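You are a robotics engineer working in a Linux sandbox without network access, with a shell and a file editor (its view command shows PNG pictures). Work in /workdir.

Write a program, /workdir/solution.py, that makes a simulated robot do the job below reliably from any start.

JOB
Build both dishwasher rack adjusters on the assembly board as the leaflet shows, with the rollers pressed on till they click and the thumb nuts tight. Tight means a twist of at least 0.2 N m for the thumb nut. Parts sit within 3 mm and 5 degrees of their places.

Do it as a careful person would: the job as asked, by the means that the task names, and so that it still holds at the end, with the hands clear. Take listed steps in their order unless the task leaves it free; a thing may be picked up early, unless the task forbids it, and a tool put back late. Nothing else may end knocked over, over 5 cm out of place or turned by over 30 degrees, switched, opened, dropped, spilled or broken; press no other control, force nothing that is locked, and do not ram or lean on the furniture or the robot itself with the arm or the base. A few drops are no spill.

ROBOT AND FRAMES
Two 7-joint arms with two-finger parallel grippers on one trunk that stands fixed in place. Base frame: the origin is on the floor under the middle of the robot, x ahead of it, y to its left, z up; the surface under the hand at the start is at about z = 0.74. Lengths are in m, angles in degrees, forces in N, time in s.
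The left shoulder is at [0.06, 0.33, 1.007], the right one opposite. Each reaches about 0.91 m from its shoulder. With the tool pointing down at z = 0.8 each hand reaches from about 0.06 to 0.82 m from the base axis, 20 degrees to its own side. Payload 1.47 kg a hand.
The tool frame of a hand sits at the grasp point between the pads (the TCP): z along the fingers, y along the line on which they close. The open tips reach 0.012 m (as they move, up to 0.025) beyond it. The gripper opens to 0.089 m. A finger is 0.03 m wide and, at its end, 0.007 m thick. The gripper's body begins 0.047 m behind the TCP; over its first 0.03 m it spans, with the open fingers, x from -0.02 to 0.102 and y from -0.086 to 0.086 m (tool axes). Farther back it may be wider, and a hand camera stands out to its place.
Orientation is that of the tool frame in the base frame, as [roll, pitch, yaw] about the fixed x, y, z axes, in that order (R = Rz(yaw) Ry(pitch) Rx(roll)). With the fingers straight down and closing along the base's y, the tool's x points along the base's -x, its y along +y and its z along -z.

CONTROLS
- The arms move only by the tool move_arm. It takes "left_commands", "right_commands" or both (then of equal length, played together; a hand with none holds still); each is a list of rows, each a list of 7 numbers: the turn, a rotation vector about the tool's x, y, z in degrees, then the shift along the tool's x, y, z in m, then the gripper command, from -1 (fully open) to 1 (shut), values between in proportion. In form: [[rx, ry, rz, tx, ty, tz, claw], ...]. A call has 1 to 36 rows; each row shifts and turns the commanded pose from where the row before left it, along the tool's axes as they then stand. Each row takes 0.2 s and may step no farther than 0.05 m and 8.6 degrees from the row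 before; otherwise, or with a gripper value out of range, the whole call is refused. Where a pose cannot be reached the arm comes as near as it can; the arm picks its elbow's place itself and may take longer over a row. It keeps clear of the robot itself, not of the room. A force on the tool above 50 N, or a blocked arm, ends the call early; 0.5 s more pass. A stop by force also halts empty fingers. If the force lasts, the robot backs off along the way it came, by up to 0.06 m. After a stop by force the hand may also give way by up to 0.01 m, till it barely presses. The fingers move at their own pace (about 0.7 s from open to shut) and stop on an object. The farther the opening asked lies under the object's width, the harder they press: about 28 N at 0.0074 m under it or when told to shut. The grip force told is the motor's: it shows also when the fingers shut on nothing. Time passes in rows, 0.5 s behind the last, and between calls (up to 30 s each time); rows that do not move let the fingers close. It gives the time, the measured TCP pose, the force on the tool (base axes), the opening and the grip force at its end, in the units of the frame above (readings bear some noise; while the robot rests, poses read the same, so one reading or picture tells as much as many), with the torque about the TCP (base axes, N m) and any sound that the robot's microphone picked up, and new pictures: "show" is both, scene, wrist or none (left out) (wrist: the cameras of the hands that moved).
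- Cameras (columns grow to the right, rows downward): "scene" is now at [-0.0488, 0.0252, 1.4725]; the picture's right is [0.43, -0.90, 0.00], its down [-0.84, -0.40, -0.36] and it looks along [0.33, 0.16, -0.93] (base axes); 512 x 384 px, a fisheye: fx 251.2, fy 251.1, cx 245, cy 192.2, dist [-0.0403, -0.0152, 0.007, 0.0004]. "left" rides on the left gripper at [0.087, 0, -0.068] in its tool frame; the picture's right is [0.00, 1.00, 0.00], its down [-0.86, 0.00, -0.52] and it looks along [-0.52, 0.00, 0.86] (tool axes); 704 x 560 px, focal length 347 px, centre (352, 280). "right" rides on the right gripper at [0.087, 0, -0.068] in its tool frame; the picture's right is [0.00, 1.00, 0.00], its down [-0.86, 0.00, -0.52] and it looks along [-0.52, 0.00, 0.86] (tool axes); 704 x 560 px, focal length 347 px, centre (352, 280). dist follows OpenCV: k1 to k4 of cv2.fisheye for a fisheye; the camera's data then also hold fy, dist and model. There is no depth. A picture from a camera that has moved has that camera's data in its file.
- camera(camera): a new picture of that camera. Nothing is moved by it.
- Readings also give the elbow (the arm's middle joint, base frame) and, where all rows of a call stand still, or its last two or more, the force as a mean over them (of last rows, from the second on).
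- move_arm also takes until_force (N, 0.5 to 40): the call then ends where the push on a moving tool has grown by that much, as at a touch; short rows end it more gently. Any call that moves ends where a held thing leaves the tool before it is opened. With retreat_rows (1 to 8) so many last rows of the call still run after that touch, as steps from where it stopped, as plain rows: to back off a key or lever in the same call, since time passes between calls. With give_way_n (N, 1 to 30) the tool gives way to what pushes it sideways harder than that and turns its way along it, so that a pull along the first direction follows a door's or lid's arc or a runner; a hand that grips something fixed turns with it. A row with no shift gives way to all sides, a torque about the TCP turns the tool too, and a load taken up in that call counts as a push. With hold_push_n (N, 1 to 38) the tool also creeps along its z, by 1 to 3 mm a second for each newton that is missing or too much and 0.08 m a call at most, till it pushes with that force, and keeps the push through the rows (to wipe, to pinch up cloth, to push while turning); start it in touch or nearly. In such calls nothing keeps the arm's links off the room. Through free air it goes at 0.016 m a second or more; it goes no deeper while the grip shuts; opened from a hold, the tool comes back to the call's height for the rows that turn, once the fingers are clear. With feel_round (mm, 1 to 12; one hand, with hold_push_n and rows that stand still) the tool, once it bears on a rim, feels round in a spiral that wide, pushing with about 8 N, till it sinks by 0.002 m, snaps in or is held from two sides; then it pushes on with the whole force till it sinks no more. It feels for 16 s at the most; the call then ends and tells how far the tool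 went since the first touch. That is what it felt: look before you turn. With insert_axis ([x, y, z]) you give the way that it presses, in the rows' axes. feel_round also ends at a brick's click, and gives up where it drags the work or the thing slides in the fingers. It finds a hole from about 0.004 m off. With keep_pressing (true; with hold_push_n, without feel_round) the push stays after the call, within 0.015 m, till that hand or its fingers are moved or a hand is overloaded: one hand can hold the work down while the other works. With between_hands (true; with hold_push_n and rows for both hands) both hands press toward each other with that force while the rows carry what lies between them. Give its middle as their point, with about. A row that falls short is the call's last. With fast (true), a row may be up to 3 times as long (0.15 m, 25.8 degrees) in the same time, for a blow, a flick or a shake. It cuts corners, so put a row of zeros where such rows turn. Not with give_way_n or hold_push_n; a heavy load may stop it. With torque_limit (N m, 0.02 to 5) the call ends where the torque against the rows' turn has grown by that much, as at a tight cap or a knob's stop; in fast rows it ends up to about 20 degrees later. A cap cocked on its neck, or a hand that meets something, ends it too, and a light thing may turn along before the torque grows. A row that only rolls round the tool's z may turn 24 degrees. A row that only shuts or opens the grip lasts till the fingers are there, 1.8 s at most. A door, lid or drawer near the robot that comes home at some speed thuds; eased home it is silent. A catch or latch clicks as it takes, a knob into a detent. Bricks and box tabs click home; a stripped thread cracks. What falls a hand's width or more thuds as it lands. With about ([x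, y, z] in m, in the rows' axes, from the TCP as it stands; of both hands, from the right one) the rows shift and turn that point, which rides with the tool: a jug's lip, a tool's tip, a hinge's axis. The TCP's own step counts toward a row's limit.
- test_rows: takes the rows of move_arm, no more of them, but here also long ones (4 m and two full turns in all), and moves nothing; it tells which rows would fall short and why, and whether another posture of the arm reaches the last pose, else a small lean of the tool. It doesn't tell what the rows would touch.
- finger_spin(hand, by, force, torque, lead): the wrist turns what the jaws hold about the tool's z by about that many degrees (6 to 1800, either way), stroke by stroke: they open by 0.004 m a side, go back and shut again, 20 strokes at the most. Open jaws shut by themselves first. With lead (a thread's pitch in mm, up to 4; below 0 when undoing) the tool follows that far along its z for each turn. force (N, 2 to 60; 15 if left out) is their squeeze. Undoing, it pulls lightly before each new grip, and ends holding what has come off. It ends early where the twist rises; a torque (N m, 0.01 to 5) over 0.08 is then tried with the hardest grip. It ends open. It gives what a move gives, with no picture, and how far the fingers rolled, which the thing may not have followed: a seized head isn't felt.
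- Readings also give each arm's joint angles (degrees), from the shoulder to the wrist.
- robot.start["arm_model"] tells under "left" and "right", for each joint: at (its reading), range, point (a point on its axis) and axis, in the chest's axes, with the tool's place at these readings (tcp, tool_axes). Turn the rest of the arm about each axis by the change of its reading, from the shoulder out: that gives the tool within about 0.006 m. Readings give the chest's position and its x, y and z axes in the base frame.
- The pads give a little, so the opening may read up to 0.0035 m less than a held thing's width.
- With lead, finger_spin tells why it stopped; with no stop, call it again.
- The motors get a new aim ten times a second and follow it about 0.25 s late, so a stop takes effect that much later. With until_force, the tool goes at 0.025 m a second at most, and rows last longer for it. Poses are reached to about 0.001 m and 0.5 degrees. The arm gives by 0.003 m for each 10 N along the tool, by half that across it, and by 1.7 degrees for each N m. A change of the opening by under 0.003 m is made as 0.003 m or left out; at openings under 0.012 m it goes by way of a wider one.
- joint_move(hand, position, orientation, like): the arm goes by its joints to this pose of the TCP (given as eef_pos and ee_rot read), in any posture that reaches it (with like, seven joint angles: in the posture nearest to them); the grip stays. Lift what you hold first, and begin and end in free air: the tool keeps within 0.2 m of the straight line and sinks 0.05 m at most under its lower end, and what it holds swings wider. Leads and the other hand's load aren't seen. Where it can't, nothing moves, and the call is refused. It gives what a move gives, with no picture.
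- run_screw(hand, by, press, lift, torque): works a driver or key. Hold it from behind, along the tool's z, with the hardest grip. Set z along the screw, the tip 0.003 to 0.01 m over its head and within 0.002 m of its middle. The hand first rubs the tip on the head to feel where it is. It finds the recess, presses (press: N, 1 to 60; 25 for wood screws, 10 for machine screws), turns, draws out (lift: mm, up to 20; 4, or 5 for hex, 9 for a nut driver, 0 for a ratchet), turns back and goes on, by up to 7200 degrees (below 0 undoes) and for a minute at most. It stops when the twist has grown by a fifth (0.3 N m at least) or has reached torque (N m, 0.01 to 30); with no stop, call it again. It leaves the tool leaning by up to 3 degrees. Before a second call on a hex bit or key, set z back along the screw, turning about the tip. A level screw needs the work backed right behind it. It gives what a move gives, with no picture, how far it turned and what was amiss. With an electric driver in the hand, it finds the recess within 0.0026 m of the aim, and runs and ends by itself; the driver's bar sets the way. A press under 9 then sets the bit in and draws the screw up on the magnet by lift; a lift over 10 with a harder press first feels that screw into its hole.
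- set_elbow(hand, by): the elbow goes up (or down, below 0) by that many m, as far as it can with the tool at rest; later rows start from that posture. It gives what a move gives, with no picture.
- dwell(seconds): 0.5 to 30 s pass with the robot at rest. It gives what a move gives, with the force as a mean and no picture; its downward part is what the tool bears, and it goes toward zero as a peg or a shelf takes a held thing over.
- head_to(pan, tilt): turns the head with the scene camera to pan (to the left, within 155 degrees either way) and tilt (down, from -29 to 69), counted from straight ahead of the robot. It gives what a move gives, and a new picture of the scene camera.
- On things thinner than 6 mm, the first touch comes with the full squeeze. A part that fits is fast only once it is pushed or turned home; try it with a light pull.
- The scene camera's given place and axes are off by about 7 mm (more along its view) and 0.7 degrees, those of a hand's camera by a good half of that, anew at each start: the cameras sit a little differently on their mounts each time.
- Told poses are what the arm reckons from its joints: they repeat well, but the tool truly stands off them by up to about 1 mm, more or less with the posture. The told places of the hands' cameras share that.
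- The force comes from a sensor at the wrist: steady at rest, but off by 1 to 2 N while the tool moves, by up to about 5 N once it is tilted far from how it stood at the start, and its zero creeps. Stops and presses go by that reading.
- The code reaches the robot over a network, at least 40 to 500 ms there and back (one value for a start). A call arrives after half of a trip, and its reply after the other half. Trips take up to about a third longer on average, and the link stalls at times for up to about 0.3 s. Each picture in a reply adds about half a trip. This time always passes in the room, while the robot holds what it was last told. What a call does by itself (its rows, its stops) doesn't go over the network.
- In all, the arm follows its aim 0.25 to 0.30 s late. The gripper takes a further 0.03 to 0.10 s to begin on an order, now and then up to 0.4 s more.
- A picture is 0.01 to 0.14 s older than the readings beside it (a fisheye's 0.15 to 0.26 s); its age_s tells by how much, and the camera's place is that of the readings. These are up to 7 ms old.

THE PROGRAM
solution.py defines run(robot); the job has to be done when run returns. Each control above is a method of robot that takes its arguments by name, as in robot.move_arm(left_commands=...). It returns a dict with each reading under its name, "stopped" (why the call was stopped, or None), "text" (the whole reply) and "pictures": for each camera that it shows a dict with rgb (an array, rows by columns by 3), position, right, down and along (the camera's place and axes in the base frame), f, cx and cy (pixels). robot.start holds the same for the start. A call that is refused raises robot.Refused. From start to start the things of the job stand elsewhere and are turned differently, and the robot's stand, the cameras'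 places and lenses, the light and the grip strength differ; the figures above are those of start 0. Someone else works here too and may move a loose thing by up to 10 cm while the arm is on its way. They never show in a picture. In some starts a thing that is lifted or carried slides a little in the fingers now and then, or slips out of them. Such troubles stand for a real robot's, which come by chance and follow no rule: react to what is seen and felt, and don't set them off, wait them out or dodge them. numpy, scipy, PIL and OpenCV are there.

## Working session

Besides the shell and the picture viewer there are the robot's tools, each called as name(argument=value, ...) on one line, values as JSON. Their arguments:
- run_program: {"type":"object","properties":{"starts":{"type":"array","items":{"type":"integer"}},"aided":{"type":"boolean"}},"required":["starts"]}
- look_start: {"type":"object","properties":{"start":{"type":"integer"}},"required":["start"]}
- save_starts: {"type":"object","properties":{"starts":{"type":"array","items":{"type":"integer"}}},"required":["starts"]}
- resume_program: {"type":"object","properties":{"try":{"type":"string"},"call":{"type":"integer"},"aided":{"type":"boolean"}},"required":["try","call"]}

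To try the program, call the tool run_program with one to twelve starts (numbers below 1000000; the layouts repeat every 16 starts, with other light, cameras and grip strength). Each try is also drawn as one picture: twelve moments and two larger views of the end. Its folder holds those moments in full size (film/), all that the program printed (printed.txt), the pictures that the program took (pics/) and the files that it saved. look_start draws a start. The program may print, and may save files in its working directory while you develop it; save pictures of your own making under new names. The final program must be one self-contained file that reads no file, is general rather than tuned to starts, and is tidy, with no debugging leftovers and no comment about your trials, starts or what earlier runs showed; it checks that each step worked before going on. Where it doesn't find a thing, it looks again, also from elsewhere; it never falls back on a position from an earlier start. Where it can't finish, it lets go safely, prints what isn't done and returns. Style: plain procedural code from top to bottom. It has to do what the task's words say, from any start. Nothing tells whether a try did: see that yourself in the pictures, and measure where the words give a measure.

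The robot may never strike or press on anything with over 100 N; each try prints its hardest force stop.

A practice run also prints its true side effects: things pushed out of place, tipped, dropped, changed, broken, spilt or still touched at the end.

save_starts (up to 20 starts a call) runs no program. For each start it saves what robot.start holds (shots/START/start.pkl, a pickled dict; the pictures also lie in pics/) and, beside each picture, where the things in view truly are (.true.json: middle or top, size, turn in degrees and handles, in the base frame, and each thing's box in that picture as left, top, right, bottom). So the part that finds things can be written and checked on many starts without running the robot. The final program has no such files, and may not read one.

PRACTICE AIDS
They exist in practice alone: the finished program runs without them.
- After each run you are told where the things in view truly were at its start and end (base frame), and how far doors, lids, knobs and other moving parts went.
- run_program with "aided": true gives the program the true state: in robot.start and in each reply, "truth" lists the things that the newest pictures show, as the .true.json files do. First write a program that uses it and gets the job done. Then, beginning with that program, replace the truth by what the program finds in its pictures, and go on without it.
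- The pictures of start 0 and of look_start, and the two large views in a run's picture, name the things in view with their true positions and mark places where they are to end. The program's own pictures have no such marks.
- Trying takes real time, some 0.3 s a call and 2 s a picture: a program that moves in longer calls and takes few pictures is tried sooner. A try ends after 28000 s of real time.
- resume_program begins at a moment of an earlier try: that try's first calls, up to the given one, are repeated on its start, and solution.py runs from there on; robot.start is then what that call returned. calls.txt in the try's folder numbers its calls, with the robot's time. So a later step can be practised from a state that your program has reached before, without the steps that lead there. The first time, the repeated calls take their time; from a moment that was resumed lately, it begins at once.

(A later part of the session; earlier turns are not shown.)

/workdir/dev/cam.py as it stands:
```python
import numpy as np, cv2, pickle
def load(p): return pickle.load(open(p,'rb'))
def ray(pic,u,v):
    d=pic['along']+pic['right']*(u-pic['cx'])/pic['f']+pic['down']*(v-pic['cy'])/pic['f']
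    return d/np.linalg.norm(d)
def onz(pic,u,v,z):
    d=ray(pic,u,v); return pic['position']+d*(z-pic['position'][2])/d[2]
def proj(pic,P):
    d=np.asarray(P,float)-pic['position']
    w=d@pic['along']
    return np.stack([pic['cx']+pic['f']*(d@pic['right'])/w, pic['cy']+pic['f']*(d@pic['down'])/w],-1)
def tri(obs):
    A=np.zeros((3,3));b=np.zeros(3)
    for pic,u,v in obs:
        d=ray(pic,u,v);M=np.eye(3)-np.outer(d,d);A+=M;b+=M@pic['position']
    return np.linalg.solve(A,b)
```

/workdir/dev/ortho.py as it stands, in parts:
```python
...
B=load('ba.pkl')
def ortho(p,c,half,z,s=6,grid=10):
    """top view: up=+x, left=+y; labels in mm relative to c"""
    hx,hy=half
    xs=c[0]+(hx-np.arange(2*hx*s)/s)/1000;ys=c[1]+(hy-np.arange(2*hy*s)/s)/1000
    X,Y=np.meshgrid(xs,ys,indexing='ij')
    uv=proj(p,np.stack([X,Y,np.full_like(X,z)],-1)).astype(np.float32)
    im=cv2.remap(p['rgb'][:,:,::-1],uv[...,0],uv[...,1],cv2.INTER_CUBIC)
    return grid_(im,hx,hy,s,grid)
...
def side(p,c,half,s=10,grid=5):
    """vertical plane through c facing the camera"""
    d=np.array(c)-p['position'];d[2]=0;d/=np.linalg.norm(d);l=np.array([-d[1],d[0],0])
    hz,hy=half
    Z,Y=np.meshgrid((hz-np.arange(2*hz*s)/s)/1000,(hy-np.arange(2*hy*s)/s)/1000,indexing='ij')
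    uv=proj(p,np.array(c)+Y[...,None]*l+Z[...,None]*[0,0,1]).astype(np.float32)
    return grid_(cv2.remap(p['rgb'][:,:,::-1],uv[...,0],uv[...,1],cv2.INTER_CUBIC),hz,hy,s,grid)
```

View /workdir/pics/m.png

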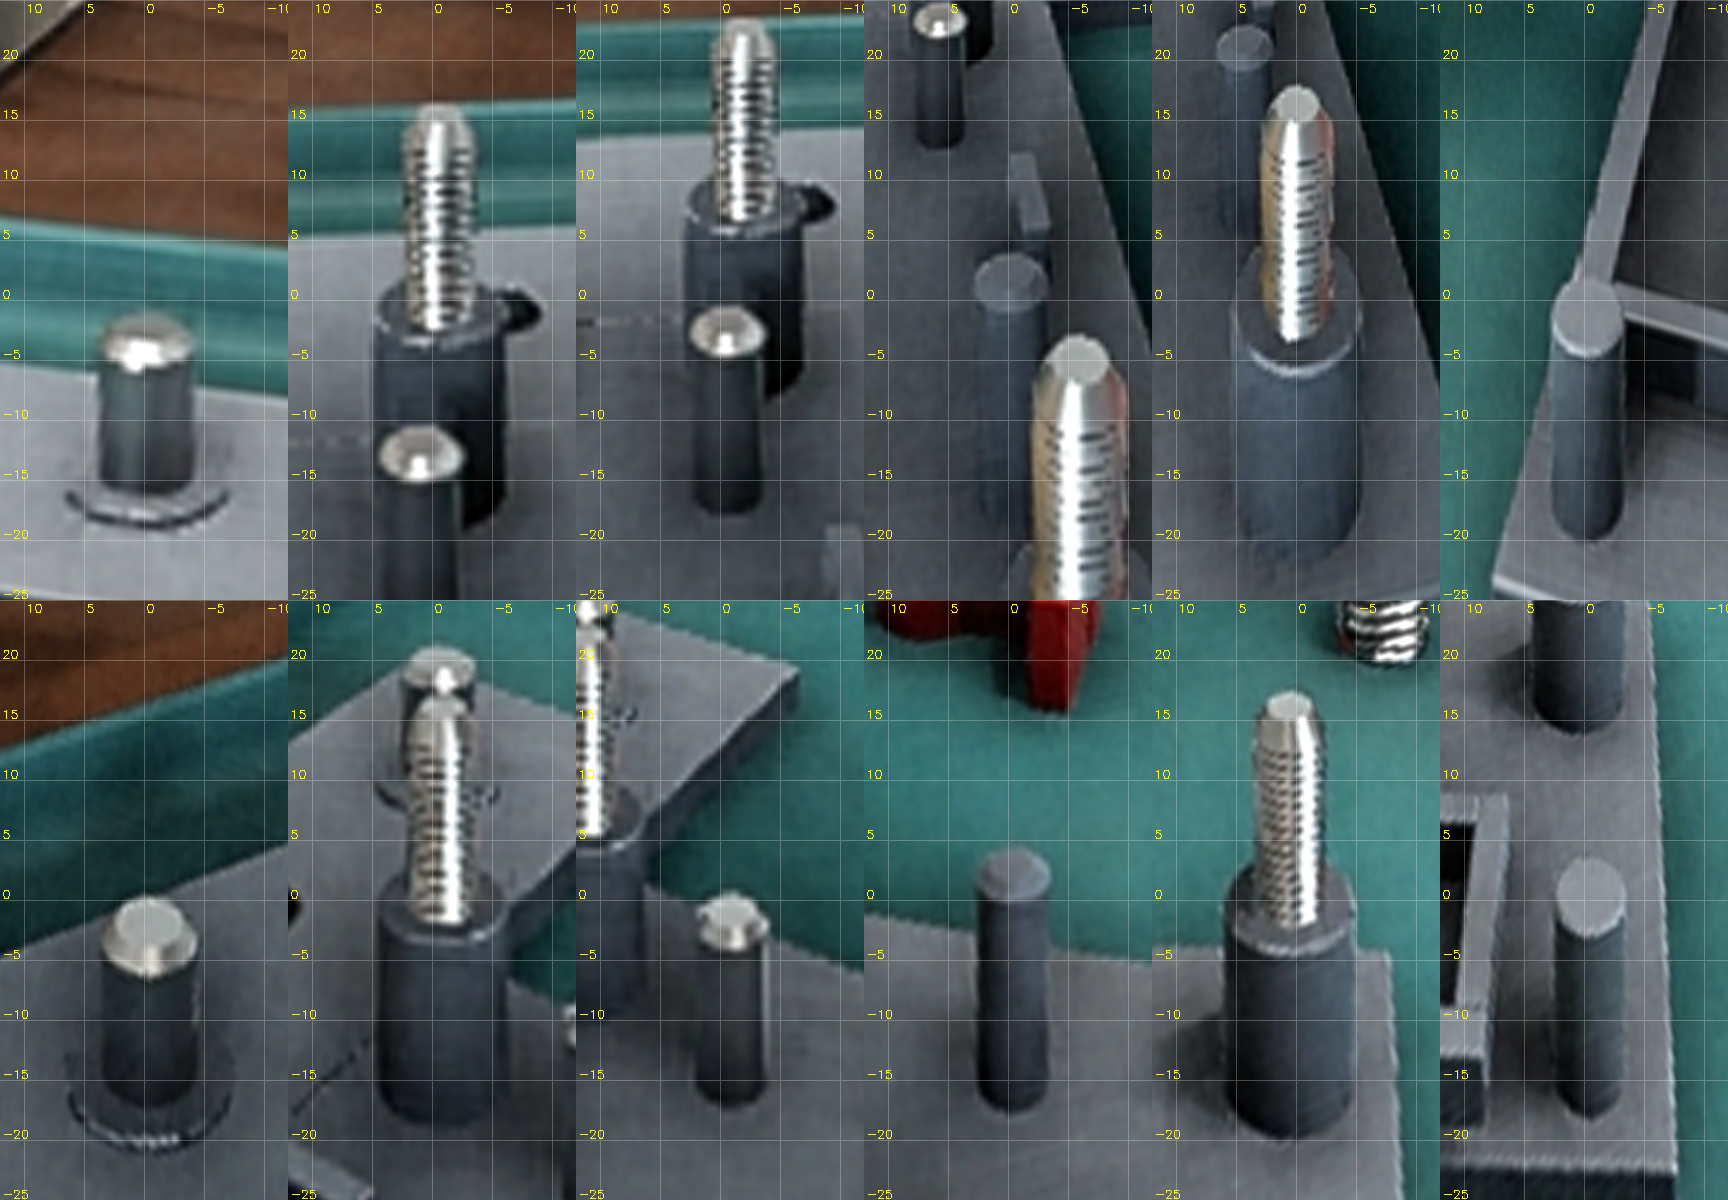

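View /workdir/pics/m1.png

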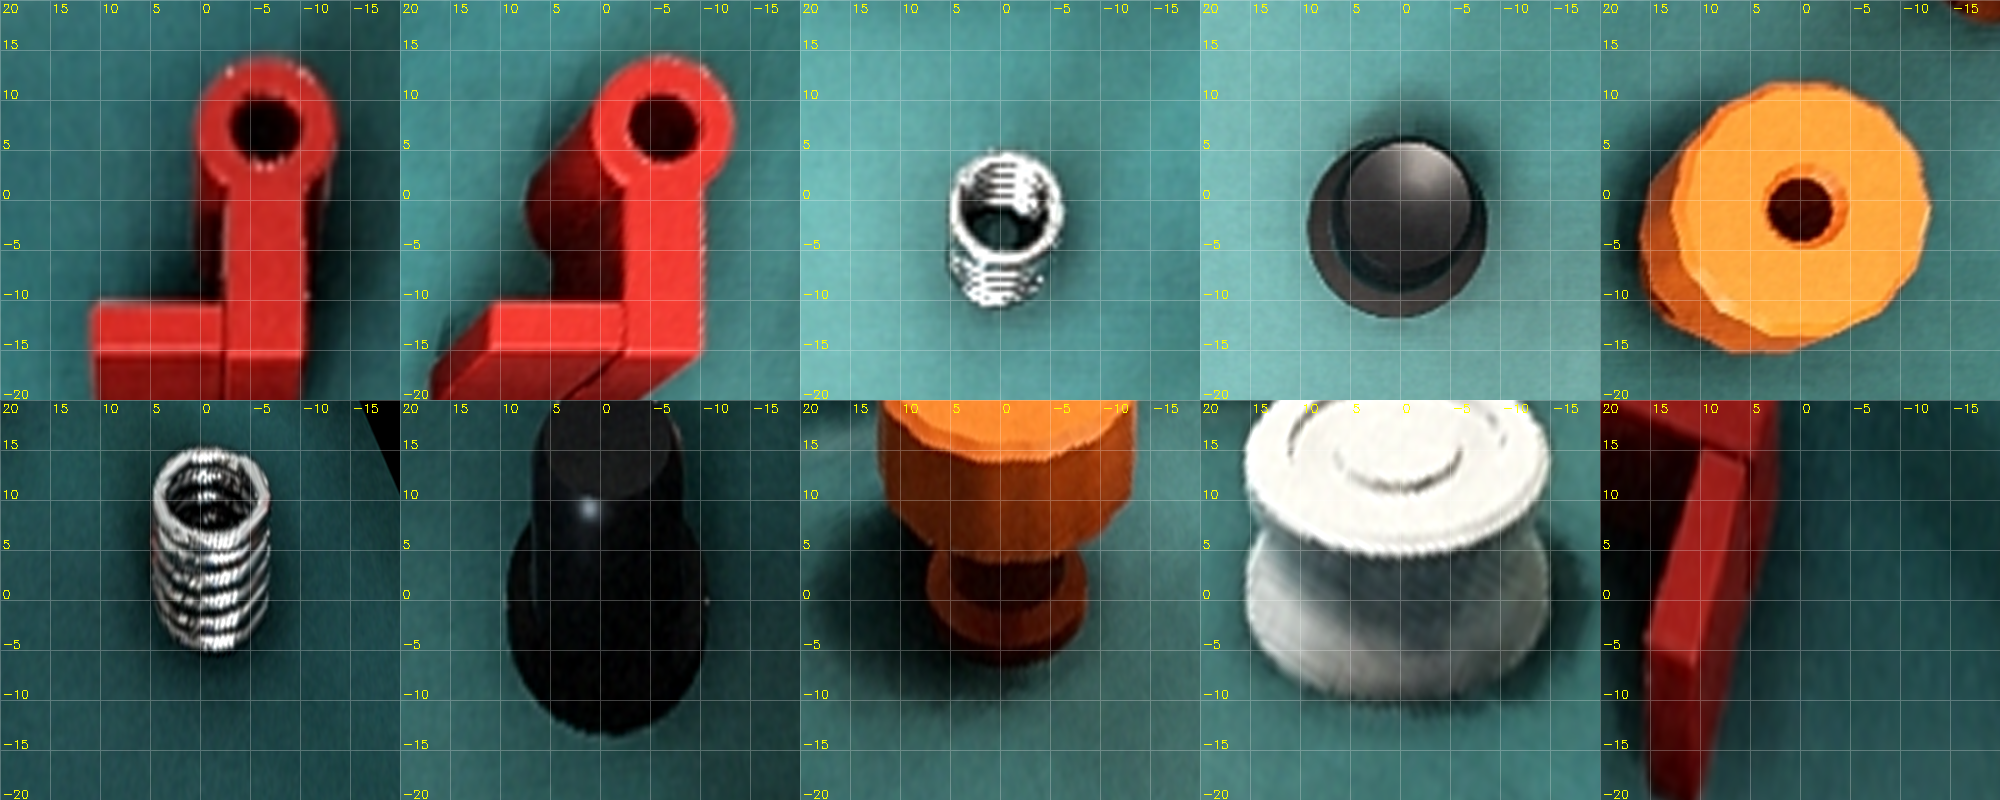

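View /workdir/pics/m2.png

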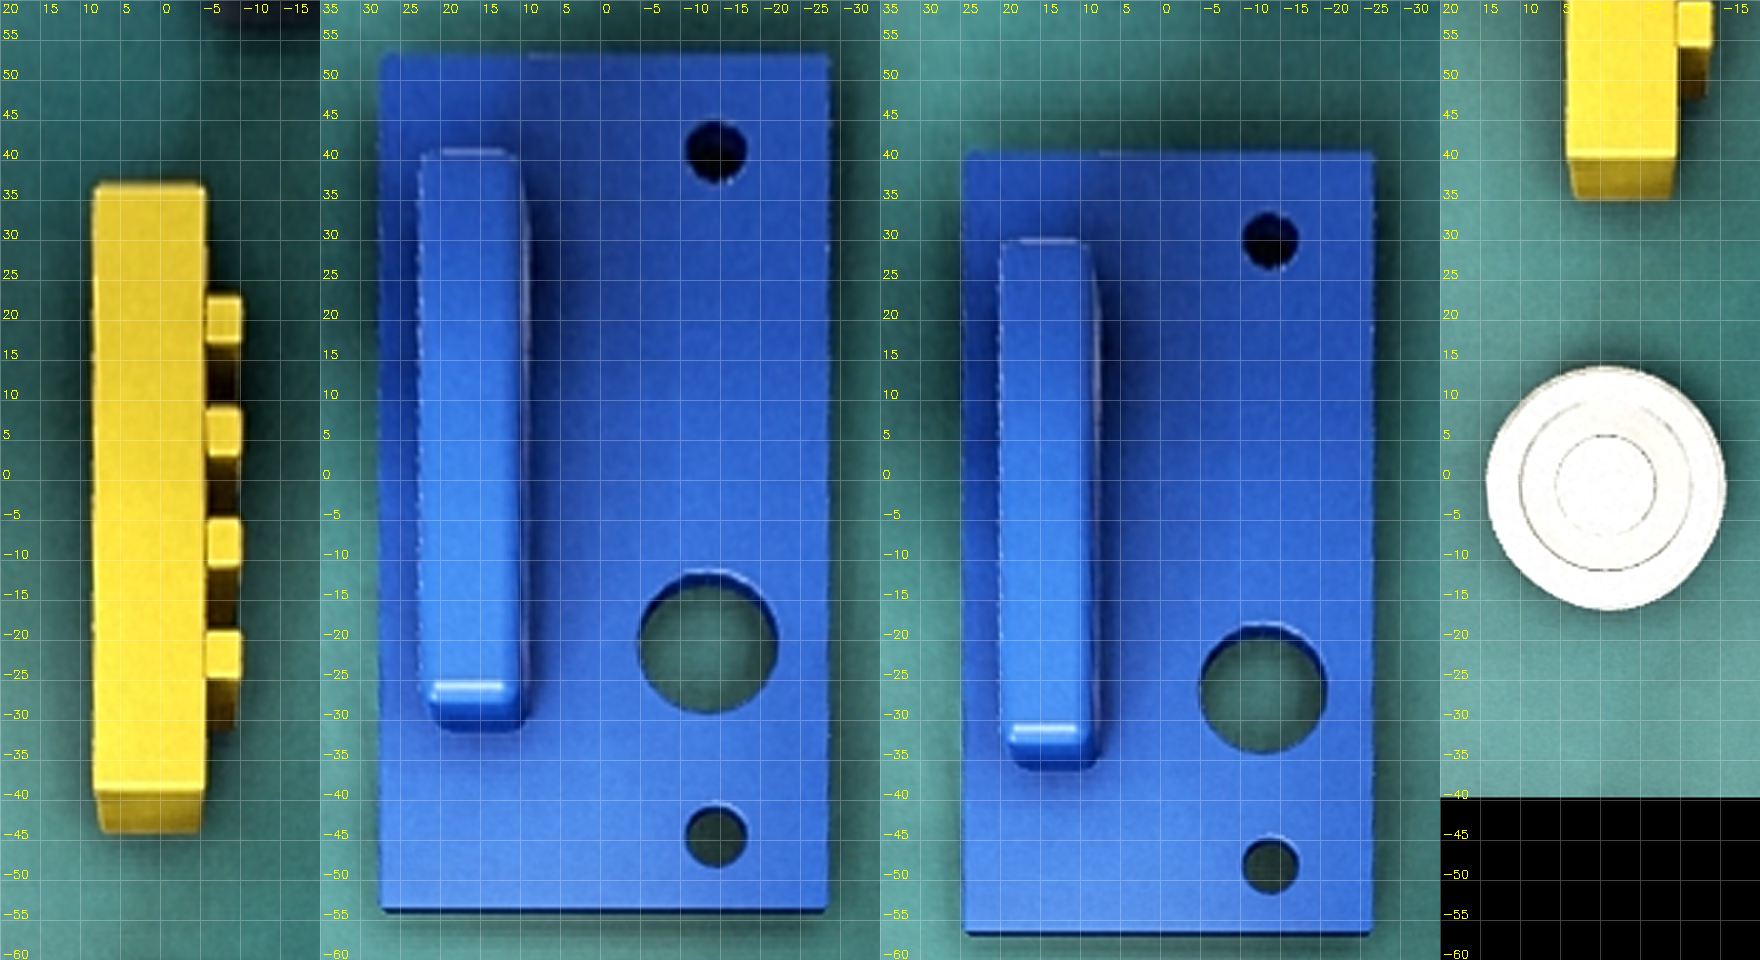

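```bash
cd /workdir/dev; python3 -c "
from ortho import *
print([ (i,b['name'][-12:]) for i,b in enumerate(B)][34:])
a=ortho(B[37],(0.692,-0.056),(95,100),0.761,s=5)
b=ortho(B[31],(0.675,-0.296),(190,140),0.753,s=2,grid=20)
b=cv2.copyMakeBorder(b,0,a.shape[0]-b.shape[0],0,0,0)
c=np.vstack([side(B[38],(0.745,0.014-0.055,0.761),(15,15),s=15),side(B[36],(0.745,0.014-0.055,0.761),(15,15),s=15)])
c=cv2.copyMakeBorder(c,0,a.shape[0]-c.shape[0],0,0,0)
cv2.imwrite('../pics/m.png',np.hstack([a,b,c]))
def lines(p):
    g=cv2.cvtColor(p['rgb'],cv2.COLOR_RGB2GRAY).astype(np.float32)
    from scipy.ndimage import map_coordinates
    def scan(P0,d):
        t=np.arange(-3,3,0.05)/1e3
        out=[]
        for P in P0:
            uv=proj(p,np.array(P)+t[:,None]*d);v=map_coordinates(g,uv[:,::-1].T,order=3)
            out.append(v)
        return t[np.argmin(np.mean(out,0))]*1e3
    c=np.array([0.692,0.014,0.761])
    for x,ys in [(71,(-130,-20)),(31,(-140,-115)),(31,(-40,-15)),(-71,(-100,-55))]:
        print('x',x,x+scan([c+[x/1e3,y/1e3,0] for y in np.linspace(*ys,30)],np.array([1,0,0])),end='; ')
    for y,xs in [(-149,(35,65)),(-5,(35,65)),(5,(35,65)),(-47,(-60,20)),(-107,(-60,20)),(47,(-20,20))]:
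        print('y',y,round(y+scan([c+[x/1e3,y/1e3,0] for x in np.linspace(*xs,30)],np.array([0,1,0])),2),end='; ')
    print()
for i in (36,37,44,45): lines(B[i])
"
```

```text
[(34, 't0/tray2.pkl'), (35, 't0/tray3.pkl'), (36, 't0/cal00.pkl'), (37, 't0/cal01.pkl'), (38, 't0/cal02.pkl'), (39, 't0/cal03.pkl'), (40, 't0/cal04.pkl'), (41, 't0/cal05.pkl'), (42, 't0/cal06.pkl'), (43, 't0/cal07.pkl'), (44, 't0/cal08.pkl'), (45, 't0/claw0.pkl')]
x 71 69.94999999999999; x 31 29.89999999999999; x 31 29.89999999999999; x -71 -72.2; y -149 -150.95; y -5 -6.65; y 5 5.25; y -47 -48.65; y -107 -109.0; y 47 47.35; 
x 71 69.89999999999999; x 31 29.89999999999999; x 31 29.949999999999992; x -71 -72.2; y -149 -150.9; y -5 -6.8; y 5 5.05; y -47 -48.7; y -107 -109.0; y 47 47.15; 
x 71 69.85; x 31 29.89999999999999; x 31 29.849999999999994; x -71 -72.25; y -149 -150.95; y -5 -6.65; y 5 5.2; y -47 -48.65; y -107 -108.95; y 47 47.3; 
x 71 70.0; x 31 29.949999999999992; x 31 29.949999999999992; x -71 -72.15; y -149 -150.85; y -5 -6.55; y 5 5.3; y -47 -48.55; y -107 -108.9; y 47 47.4; 
```

View /workdir/pics/m.png

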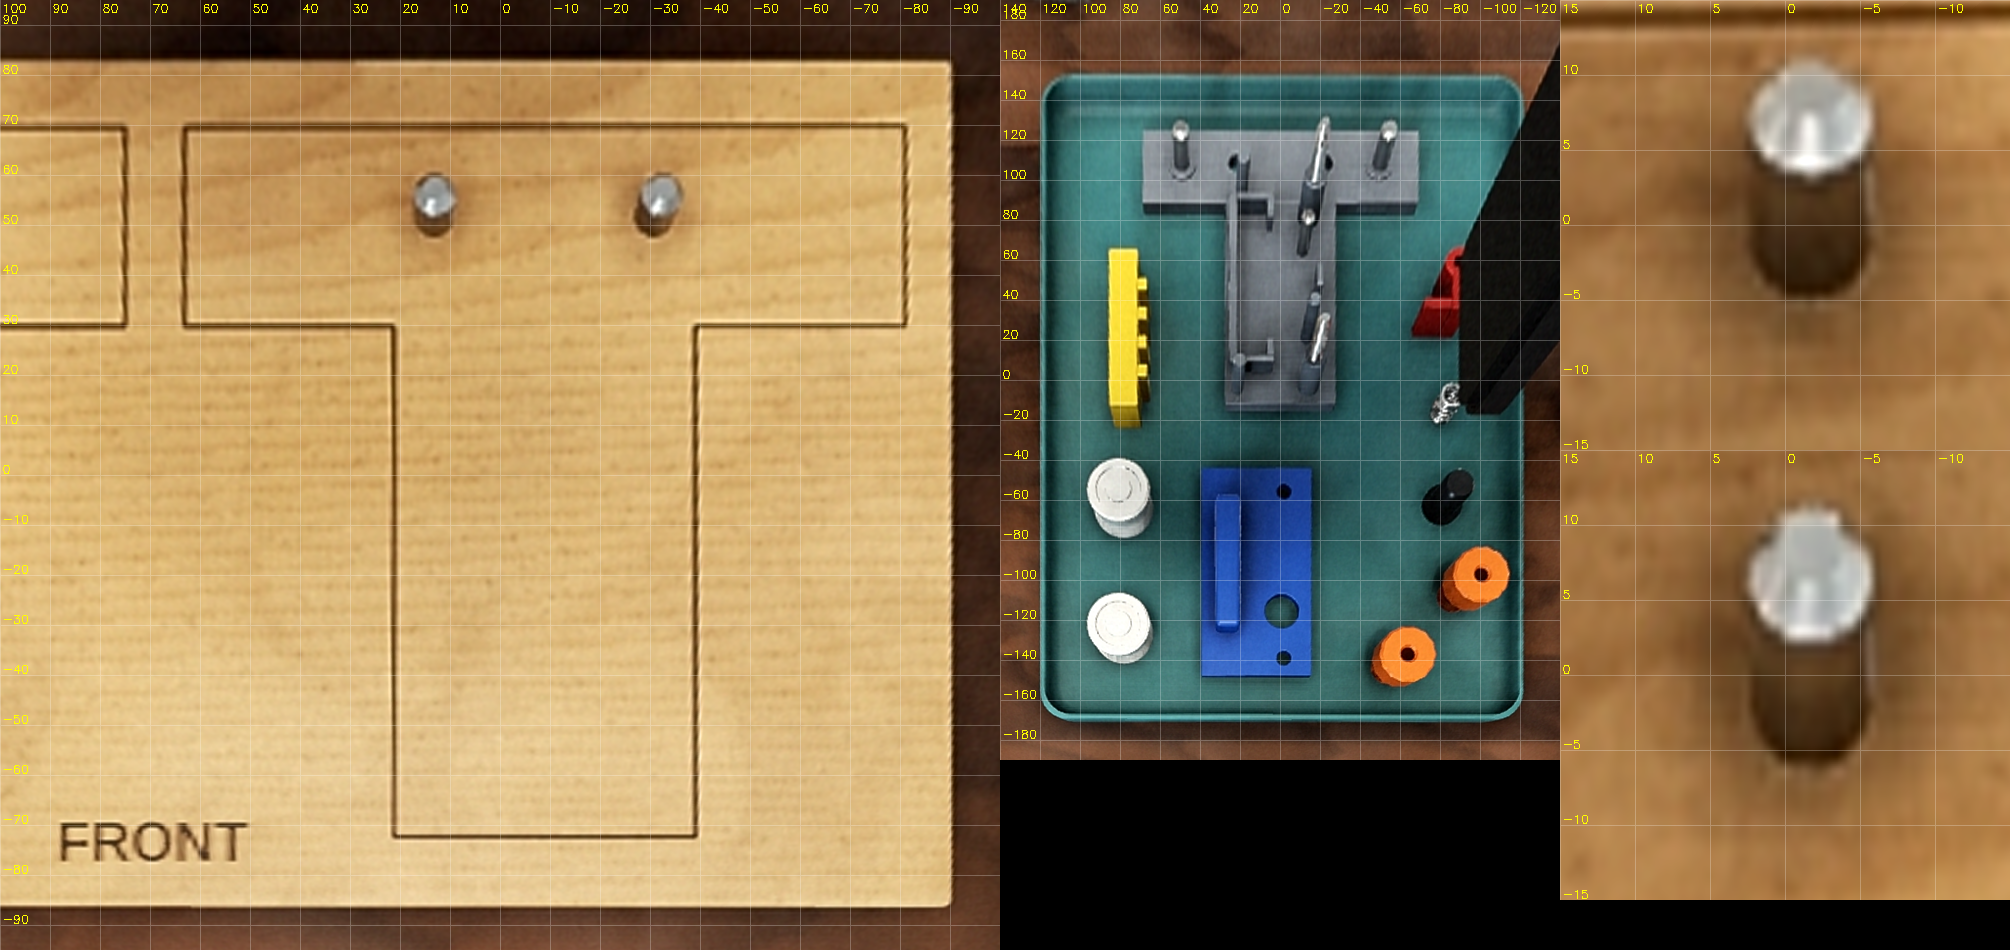

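```bash
cd /workdir/dev; cat > a_geom.py <<'EOF'
"""Builds two dishwasher rack adjusters on the assembly board, step by step as the leaflet shows."""
import itertools

import cv2
import numpy as np
from scipy.optimize import least_squares
from scipy.spatial import ConvexHull
from scipy.spatial.transform import Rotation

MM = 0.001
UP = np.array([0.0, 0.0, 1.0])


# ---------------------------------------------------------------- frames

def frame(position=(0, 0, 0), turn=(0, 0, 0)):
    """A 4 x 4 pose from a position and a rotation vector in degrees."""
    pose = np.eye(4)
    pose[:3, :3] = Rotation.from_rotvec(turn, degrees=True).as_matrix()
    pose[:3, 3] = position
    return pose


def flat(x, y, z, yaw=0.0):
    return frame((x, y, z), (0, 0, yaw))


def inverse(pose):
    return np.linalg.inv(pose)


def carry(pose, points):
    return np.asarray(points, float) @ pose[:3, :3].T + pose[:3, 3]


def shifted(pose, shift):
    return frame(shift) @ pose


def raised(pose, height):
    return shifted(pose, UP * height)


def turned(pose, turn, centre):
    """The pose turned about a point by a rotation vector in base axes."""
    return frame(centre, turn) @ frame(-np.asarray(centre)) @ pose


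def turn_of(pose):
    return Rotation.from_matrix(pose[:3, :3]).as_rotvec(degrees=True)


def wrap(angle):
    return (angle + 180.0) % 360.0 - 180.0


def yaw_of(pose):
    return np.degrees(np.arctan2(pose[1, 0] - pose[0, 1], pose[0, 0] + pose[1, 1]))


def lean_of(pose):
    return np.degrees(np.arccos(np.clip(pose[2, 2], -1, 1)))


def apart(a, b):
    """Level distance between two poses."""
    return np.linalg.norm(a[:2, 3] - b[:2, 3])


# ---------------------------------------------------------------- shapes of the things (mm)

def block(x0, x1, y0, y1, z0, z1):
    return {"corners": np.array(list(itertools.product((x0, x1), (y0, y1), (z0, z1)))) * MM, "block": True}


def circle(x, y, z, radius, count):
    angle = np.arange(count) * 2 * np.pi / count
    out = np.stack([np.cos(angle), np.sin(angle), 0 * angle], 1)
    return (np.array([x, y, z]) + radius * out) * MM, np.cross(UP, out)


def drum(x, y, z0, z1, r0, r1=None):
    r1 = r0 if r1 is None else r1
    corners = np.vstack([circle(x, y, z0, r0, 16)[0], circle(x, y, z1, r1, 16)[0]])
    return {"corners": corners, "drum": (x, y, z0, z1, r0, r1)}


def stroke(a, b, spacing):
    """Points along a straight edge, with its direction."""
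    length = np.linalg.norm(b - a)
    count = max(1, int(length / spacing))
    share = (np.arange(count) + 0.5) / count
    return a + np.outer(share, b - a), np.tile((b - a) / length, (count, 1))


def depth_outside(shape, points):
    """How far each point lies outside the shape (below 0: inside), in the shape's frame."""
    planes = shape["planes"]
    return np.maximum.reduceat(points @ planes[:, :3].T + planes[:, 3], shape["first"], axis=1).min(1)


def build(solids, holes=(), lines=(), spacing=1.5):
    """A shape: convex solids, the edges that show on them, and lines printed on it."""
    planes = [np.unique(ConvexHull(s["corners"]).equations.round(7), axis=0) for s in solids]
    shape = {"solids": solids, "planes": np.vstack(planes),
             "first": np.cumsum([0] + [len(p) for p in planes[:-1]]),
             "corners": np.vstack([s["corners"] for s in solids])}
    edges = [(np.zeros((0, 3)), np.zeros((0, 3)))]

    def add_edge(points, along, one, other):
        side = 0.15 * MM * (one - other)
        keep = (depth_outside(shape, points + side) > 0) == (depth_outside(shape, points - side) > 0)
        edges.append((points[keep], along[keep]))

    for solid in solids:
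        corners = solid["corners"]
        if "block" in solid:
            for a, b in itertools.combinations(corners, 2):
                if np.sum(a != b) == 1:
                    outward = np.diag(np.sign(a - corners.mean(0)))[a == b]
                    add_edge(*stroke(a, b, spacing * MM), *outward)
        elif "drum" in solid:
            x, y, z0, z1, r0, r1 = solid["drum"]
            for z, radius, end in ((z0, r0, -UP), (z1, r1, UP)):
                points, along = circle(x, y, z, radius, max(12, int(6.3 * radius / spacing)))
                add_edge(points, along, np.cross(along, UP), end)
    edges += [circle(*hole, max(16, int(6.3 * hole[3] / spacing))) for hole in holes]
    printed = [stroke(np.array(a) * MM, np.array(b) * MM, spacing * MM) for a, b in lines]
    shape["points"] = np.vstack([points for points, _ in edges + printed])
    shape["along"] = np.vstack([along for _, along in edges + printed])
    shape["printed"] = np.arange(len(shape["points"])) >= sum(len(points) for points, _ in edges)
    shape["height"] = shape["corners"][:, 2].max()
    shape["radius"] = np.linalg.norm(shape["corners"][:, :2], axis=1).max()
    return shape


def pin(x, y, z0, z1, radius, chamfer, tip):
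    return [drum(x, y, z0, z1 - chamfer, radius), drum(x, y, z1 - chamfer, z1, radius, tip)]


STATIONS = {"left": 78, "right": -78}
AXLES = ((51, 50), (51, -50))
STUDS = ((25, -14), (-61, -14))
PAWL_PIN = (8.5, -11)
SPRING_POST = (-36, -13)
OUTLINE = ((71, 72), (71, -72), (31, -72), (31, -30), (-71, -30), (-71, 30), (31, 30), (31, 72))

SHAPES = {
    "board": build(
        [block(-85.5, 84.5, -160, 160, -20, 0)]
        + [s for middle in STATIONS.values() for y in (-22, 22) for s in pin(53, middle + y, 0, 10, 4, 3, 2)],
        lines=[((a[0], a[1] + middle, 0), (b[0], b[1] + middle, 0)) for middle in STATIONS.values()
               for a, b in zip(OUTLINE, OUTLINE[1:] + OUTLINE[:1])], spacing=3),
    "tray": build([block(-160, 160, -120, -116.5, 0, 8), block(-160, 160, 116.5, 120, 0, 8),
                   block(-160, -156.5, -120, 120, 0, 8), block(156.5, 160, -120, 120, 0, 8)], spacing=5),
    "carrier": build(
        [block(33, 69, -70, 70, 0, 4), block(-69, 33, -28, 28, 0, 4),
         block(-53, 31, 22, 25, 4, 10), block(-53, -50, 4.5, 22, 4, 10), block(28, 31, 4.5, 22, 4, 10),
         block(-50, -42, 4.5, 7.5, 4, 10), block(20, 28, 4.5, 7.5, 4, 10), block(-15, -5, -20, -17, 4, 10),
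         drum(*SPRING_POST, 4, 21.5, 3), drum(-62, 22, 4, 20, 3), drum(35, 20, 4, 20, 3)]
        + pin(*PAWL_PIN, 4, 18, 3, 1, 2)
        + [s for at in AXLES for s in [drum(*at, 4, 5, 7)] + pin(*at, 5, 17.5, 4, 1.3, 2.7)]
        + [s for at in STUDS for s in [drum(*at, 4, 20, 5.5)] + pin(*at, 20, 36, 3, 3, 2)],
        holes=[(53, 22, 4, 4.5), (53, -22, 4, 4.5)]),
    "roller": build([drum(0, 0, 0, 2.5, 15), drum(0, 0, 2.5, 8, 15, 12), drum(0, 0, 8, 13.5, 12, 15),
                     drum(0, 0, 13.5, 15.5, 15)], spacing=1),
    "slider": build([block(-38, 38, -4.8, 9.2, 0, 14)]
                    + [block(x - 3, x + 3, -9.2, -4.8, 0, 14) for x in (-21, -7, 7, 21)]),
    "pawl": build([drum(0, 0, 0, 14, 7), block(-23, -3, -4, 4, 0, 14), block(-22.5, -17.5, 4, 17.5, 0, 14)],
                  holes=[(0, 0, 14, 3.5)], spacing=1),
    "spring": build([drum(0, 0, 0, 11, 5.8)], spacing=0.7),
    "button": build([drum(0, 0, 0, 2, 10), drum(0, 0, 2, 16, 7.5)], spacing=1),
    "cover": build([block(-53, 53, -28, 28, 0, 3), block(-32, 32, 9, 21, 3, 16)],
                   holes=[(41, -14, 3, 3.9), (-45, -14, 3, 3.9), (-20, -13, 3, 8.8)]),
    "nut": build([drum(0, 0, 0, 2, 8), drum(0, 0, 2, 14, 5.5), drum(0, 0, 14, 23.5, 12.8)],
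                 holes=[(0, 0, 24, 4)], spacing=1),
}


def tip_depth(opening):
    """How far the finger tips reach beyond the TCP: the fingers swing on links."""
    return np.sqrt(0.055 ** 2 - (opening / 2 - 0.0089) ** 2) - 0.030


def fingers(opening):
    """The two fingers and their links as a shape in the tool's frame."""
    half, tip = opening / 2 / MM, tip_depth(opening) / MM
    sections = (((15.5, half, half + 7.5, tip), (15.5, half, half + 13, tip - 42)),
                ((17, half + 5, half + 20, tip - 37), (19, half, half + 28, tip - 48), (20, 0, 66, -60)))
    return build([{"corners": np.array([(sx * x, side * y, z) for x, y0, y1, z in cuts
                                        for y in (y0, y1) for sx in (-1, 1)]) * MM}
                  for cuts in sections for side in (-1, 1)])
EOF
cat > b_fit.py <<'EOF'


# ---------------------------------------------------------------- fitting shapes to pictures

def project(view, points):
    local = (points - view["camera"][:3, 3]) @ view["camera"][:3, :3]
    return local[..., :2] / np.maximum(local[..., 2:], 0.01) * view["f"] + view["centre"]


def on_level(view, pixels, z):
    """Where the rays through these pixels meet the level z."""
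    slope = (np.asarray(pixels, float) - view["centre"]) / view["f"]
    rays = np.concatenate([slope, np.ones_like(slope[..., :1])], -1) @ view["camera"][:3, :3].T
    eye = view["camera"][:3, 3]
    return eye + rays * ((z - eye[2]) / np.minimum(rays[..., 2:], -0.05))


def sample(image, pixels):
    pixels = pixels.astype(np.float32)
    return cv2.remap(image, pixels[..., 0], pixels[..., 1], cv2.INTER_LINEAR, borderMode=cv2.BORDER_REPLICATE)


def hidden(shape, pose, points, eye, slack):
    """Which points the shape hides from the eye, with its faces moved outward by slack."""
    back = inverse(pose)
    planes = shape["planes"]
    at_point = carry(back, points) @ planes[:, :3].T + planes[:, 3] - slack
    slope = carry(back, eye) @ planes[:, :3].T + planes[:, 3] - slack - at_point
    crossing = -at_point / np.where(np.abs(slope) < 1e-12, 1e-12, slope)
    enter = np.maximum.reduceat(np.where(slope <= -1e-12, crossing, 0.0), shape["first"], axis=1)
    leave = np.minimum.reduceat(np.where(slope > -1e-12, crossing, 1.0), shape["first"], axis=1)
    return (np.maximum(enter, 0) < np.minimum(leave, 1)).any(1)


def visible_edges(view, shape, pose, others):
    """The edge points that show in the picture: their places on the shape, pixels, normals and kind."""
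    eye = view["camera"][:3, 3]
    local_eye = carry(inverse(pose), eye)
    edges = [(shape["points"], shape["along"])]
    for solid in shape["solids"]:
        if "drum" in solid and solid["drum"][3] - solid["drum"][2] >= 2.5:
            x, y, z0, z1, r0, r1 = np.array(solid["drum"]) * MM
            toward = local_eye[:2] - (x, y)
            radius_at_eye = r0 + (r1 - r0) * (local_eye[2] - z0) / (z1 - z0)
            if abs(radius_at_eye) < 0.8 * np.linalg.norm(toward):
                for side in (-1, 1):
                    angle = np.arctan2(toward[1], toward[0]) + side * np.arccos(radius_at_eye / np.linalg.norm(toward))
                    out = np.array([np.cos(angle), np.sin(angle), 0])
                    edges.append(stroke((x, y, z0) + r0 * out, (x, y, z1) + r1 * out, 1.2 * MM))
    points = np.vstack([p for p, _ in edges])
    along = np.vstack([a for _, a in edges])
    printed = np.pad(shape["printed"], (0, len(points) - len(shape["printed"])))
    world = carry(pose, points)
    pixels = project(view, world)
    step = project(view, carry(pose, points + along * 0.2 * MM)) - pixels
    normals = step[:, ::-1] * (1, -1) / (np.linalg.norm(step, axis=1, keepdims=True) + 1e-9)
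    keep = np.flatnonzero(((pixels > 6) & (pixels < 2 * view["centre"] - 6)).all(1))
    blockers = [(shape, pose, -0.12 * MM), (view["fingers"], view["tool"], 0.3 * MM)]
    for blocker, place, slack in blockers + [(s, p, 0.3 * MM) for s, p in others]:
        if len(keep):
            keep = keep[~hidden(blocker, place, world[keep], eye, slack)]
    return points[keep], pixels[keep], normals[keep], printed[keep]


def edge_strength(view, pixels, normals, printed, reach):
    """Offsets along the normals, and how strongly an edge (or a dark printed line) shows at each."""
    offsets = np.arange(-np.ceil(reach) - 2, np.ceil(reach) + 2.1, 0.5)
    spots = pixels[:, None] + offsets[None, :, None] * normals[:, None]
    sideways = (normals[:, ::-1] * (1, -1))[:, None]
    colours = sum(sample(view["smooth"], spots + k * sideways) for k in (-1, 0, 1)) / 3
    step = np.linalg.norm(colours[:, 5:-3] - colours[:, 3:-5], axis=2)
    grey = colours.sum(2)
    line = np.maximum(grey[:, 8:] + grey[:, :-8] - 2 * grey[:, 4:-4], 0) / 4
    return offsets[4:-4], np.where(printed[:, None], line, step)


def match_edges(view, shape, pose, others, reach):
    """Pairs each visible edge point with the nearest clear edge in the picture."""
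    points, pixels, normals, printed = visible_edges(view, shape, pose, others)
    if len(points) == 0:
        return points, pixels, normals, np.zeros(0)
    offsets, strength = edge_strength(view, pixels, normals, printed, reach + 1)
    inner = strength[:, 1:-1]
    peaks = np.where((inner >= strength[:, :-2]) & (inner > strength[:, 2:]), inner, 0)
    best = np.argmax(np.sqrt(peaks) * np.exp(-0.7 * (offsets[1:-1] / reach) ** 2), axis=1) + 1
    rows = np.arange(len(points))
    before, top, after = (strength[rows, best + k] for k in (-1, 0, 1))
    fraction = np.clip((after - before) / np.maximum(2 * (2 * top - before - after), 1e-6), -0.5, 0.5)
    found = pixels + normals * (offsets[best] + 0.5 * fraction)[:, None]
    return points, found, normals, np.clip((peaks[rows, best - 1] - 3) / 15, 0, 1)


def fit(view, shape, pose, spread, others=(), reach=5.0, axes=np.eye(4), pivot=None):
    """Moves the shape onto its edges in the picture.

    spread tells how far it may be off: three shifts (mm) and three turns (degrees) in the given axes.
    Returns the pose and the share of its visible edges that the picture bears out.
    """
    base = frame(pose[:3, 3] if pivot is None else pivot)
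    base[:3, :3] = axes[:3, :3]
    local, scale = inverse(base) @ pose, np.array(spread, float) * ([MM] * 3 + [1] * 3)

    def placed(change):
        return base @ frame(*np.split(change * scale, 2)) @ local

    change, support = np.zeros(6), 0.0
    for width in np.geomspace(reach, 1.5, 5):
        points, found, normals, weight = match_edges(view, shape, placed(change), others, width)
        if len(points) < 12:
            return pose, 0.0

        def misfit(change):
            return ((project(view, carry(placed(change), points)) - found) * normals).sum(1)

        for narrowing in (1.0, 0.6, 0.35):
            error = misfit(change)
            slopes = np.stack([misfit(change + step) - error for step in np.eye(6) * 0.01], 1) / 0.01
            trust = 0.5 * weight / (1 + (error / (width * narrowing)) ** 2) ** 2
            change -= np.linalg.solve(slopes.T * trust @ slopes + np.eye(6), slopes.T * trust @ error + change)
        support = np.mean((np.abs(misfit(change)) < 1.0) & (weight > 0.15))
    return placed(change), support
EOF
cat > dbg.py <<'EOF'
import pickle
def load(p): return pickle.load(open(p,'rb'))
def mkview(pic, opening=0.0887, mount=None):
    cam=np.eye(4); cam[:3,:3]=Rotation.from_matrix(np.stack([pic['right'],pic['down'],pic['along']],1)).as_matrix(); cam[:3,3]=pic['position']
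    if mount is None:
        mount=np.eye(4); mount[:3,:3]=Rotation.from_matrix(np.array([[0,1,0],[-.8556,0,-.5177],[-.5177,0,.8556]]).T).as_matrix(); mount[:3,3]=[0.0875,0,-0.068]
        mount=mount@frame([0.0009,0.0019,0.00265],[-.17,.04,.1])
    return dict(camera=cam,f=pic['f'],centre=np.array([pic['cx'],pic['cy']]),rgb=pic['rgb'],smooth=cv2.GaussianBlur(pic['rgb'].astype(np.float32),(0,0),0.7),tool=cam@inverse(mount),fingers=fingers(opening))
def overlay(view, items, others=(), size=500, margin=20, crop=True, hull=False):
    px=[visible_edges(view,s,p,others)[1] for s,p in items]
    allp=np.vstack(px) if px else np.zeros((0,2))
    if len(allp)==0 or not crop: c=view['centre'];h=352
    else:
        c=(allp.min(0)+allp.max(0))/2;h=(allp.max(0)-allp.min(0)).max()/2+margin
    k=size/2/h
    M=np.array([[k,0,size/2-k*c[0]],[0,k,size/2-k*c[1]]])
    im=cv2.warpAffine(view['rgb'][:,:,::-1],M,(size,size),flags=cv2.INTER_CUBIC)
    for j,P in enumerate(px):
        for p in P@M[:,:2].T+M[:,2]: cv2.circle(im,(int(p[0]*16),int(p[1]*16)),16,[(255,0,255),(0,255,0),(0,255,255),(255,255,0)][j%4],-1,cv2.LINE_AA,4)
    if hull:
        for s in view['fingers']['solids']:
            P=project(view,carry(view['tool'],s['corners']))@M[:,:2].T+M[:,2]
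            cv2.polylines(im,[cv2.convexHull(P.astype(np.int32))],True,(0,0,255),1)
    return im
def sheet(ims,cols,path):
    ims=list(ims)+[np.zeros_like(ims[0])]*(-len(ims)%cols)
    cv2.imwrite(path,np.vstack([np.hstack(ims[i:i+cols]) for i in range(0,len(ims),cols)]))
EOF
cat > t1.py <<'EOF'
for f in ('a_geom','b_fit','dbg'): exec(open(f+'.py').read())
import time
np.set_printoptions(precision=2,suppress=True)
B=load('ba.pkl');V=[mkview(b) for b in B]
T={'carrier':(0.736,-0.296),'slider':(0.6955,-0.2205),'pawl':(0.7275,-0.382),'spring':(0.6655,-0.3805),'button':(0.6175,-0.38),'cover':(0.582,-0.2835),'roller':(0.615,-0.2165),'nut':(0.5705,-0.386)}
ims=[]
for k,c in T.items():
    P=[];shown=0
    for i in (32,34,35,33,1,2,5,6,7,9,10,13,14,15,17,25,31):
        t=time.time()
        p,q=fit(V[i],SHAPES[k],flat(*c,0.745),(3,3,0.001,0.001,0.001,3))
        n=len(visible_edges(V[i],SHAPES[k],p,())[0])
        if q>0.3:
            P.append([*((p[:2,3]-c)*1e3),yaw_of(p),q,n])
            if shown<2 and n>0.35*len(SHAPES[k]['points']): ims.append(overlay(V[i],[(SHAPES[k],p)],hull=True));shown+=1
    P=np.array(P);print(k,len(P),P.mean(0),P.std(0),round(time.time()-t,3))
sheet(ims,4,'../pics/m.png')
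EOF
python3 t1.py
```

```text
carrier 17 [  -0.07   -0.49    0.      0.74 1068.12] [  0.27   0.18   0.07   0.07 115.91] 0.125
slider 14 [ -0.42  -0.39   0.11   0.84 260.57] [ 0.28  0.27  0.17  0.06 28.08] 0.014
pawl 16 [ -0.29  -0.45   0.04   0.85 223.  ] [ 0.25  0.2   0.26  0.06 31.64] 0.011
spring 16 [ 0.18 -0.29  0.    0.77 90.12] [ 0.41  0.52  0.    0.08 18.49] 0.008
button 13 [ -0.03  -0.59   0.     0.74 142.31] [ 0.16  0.17  0.    0.07 21.04] 0.011
cover 17 [ -0.49  -0.99  -0.     0.8  264.29] [  0.45   0.42   0.22   0.13 152.45] 0.021
roller 12 [  0.19  -0.28  -0.01   0.75 227.  ] [  0.38   0.59   0.01   0.09 112.89] 0.018
nut 11 [ -0.13  -0.46   0.     0.86 176.18] [ 0.11  0.16  0.    0.07 56.75] 0.013
```

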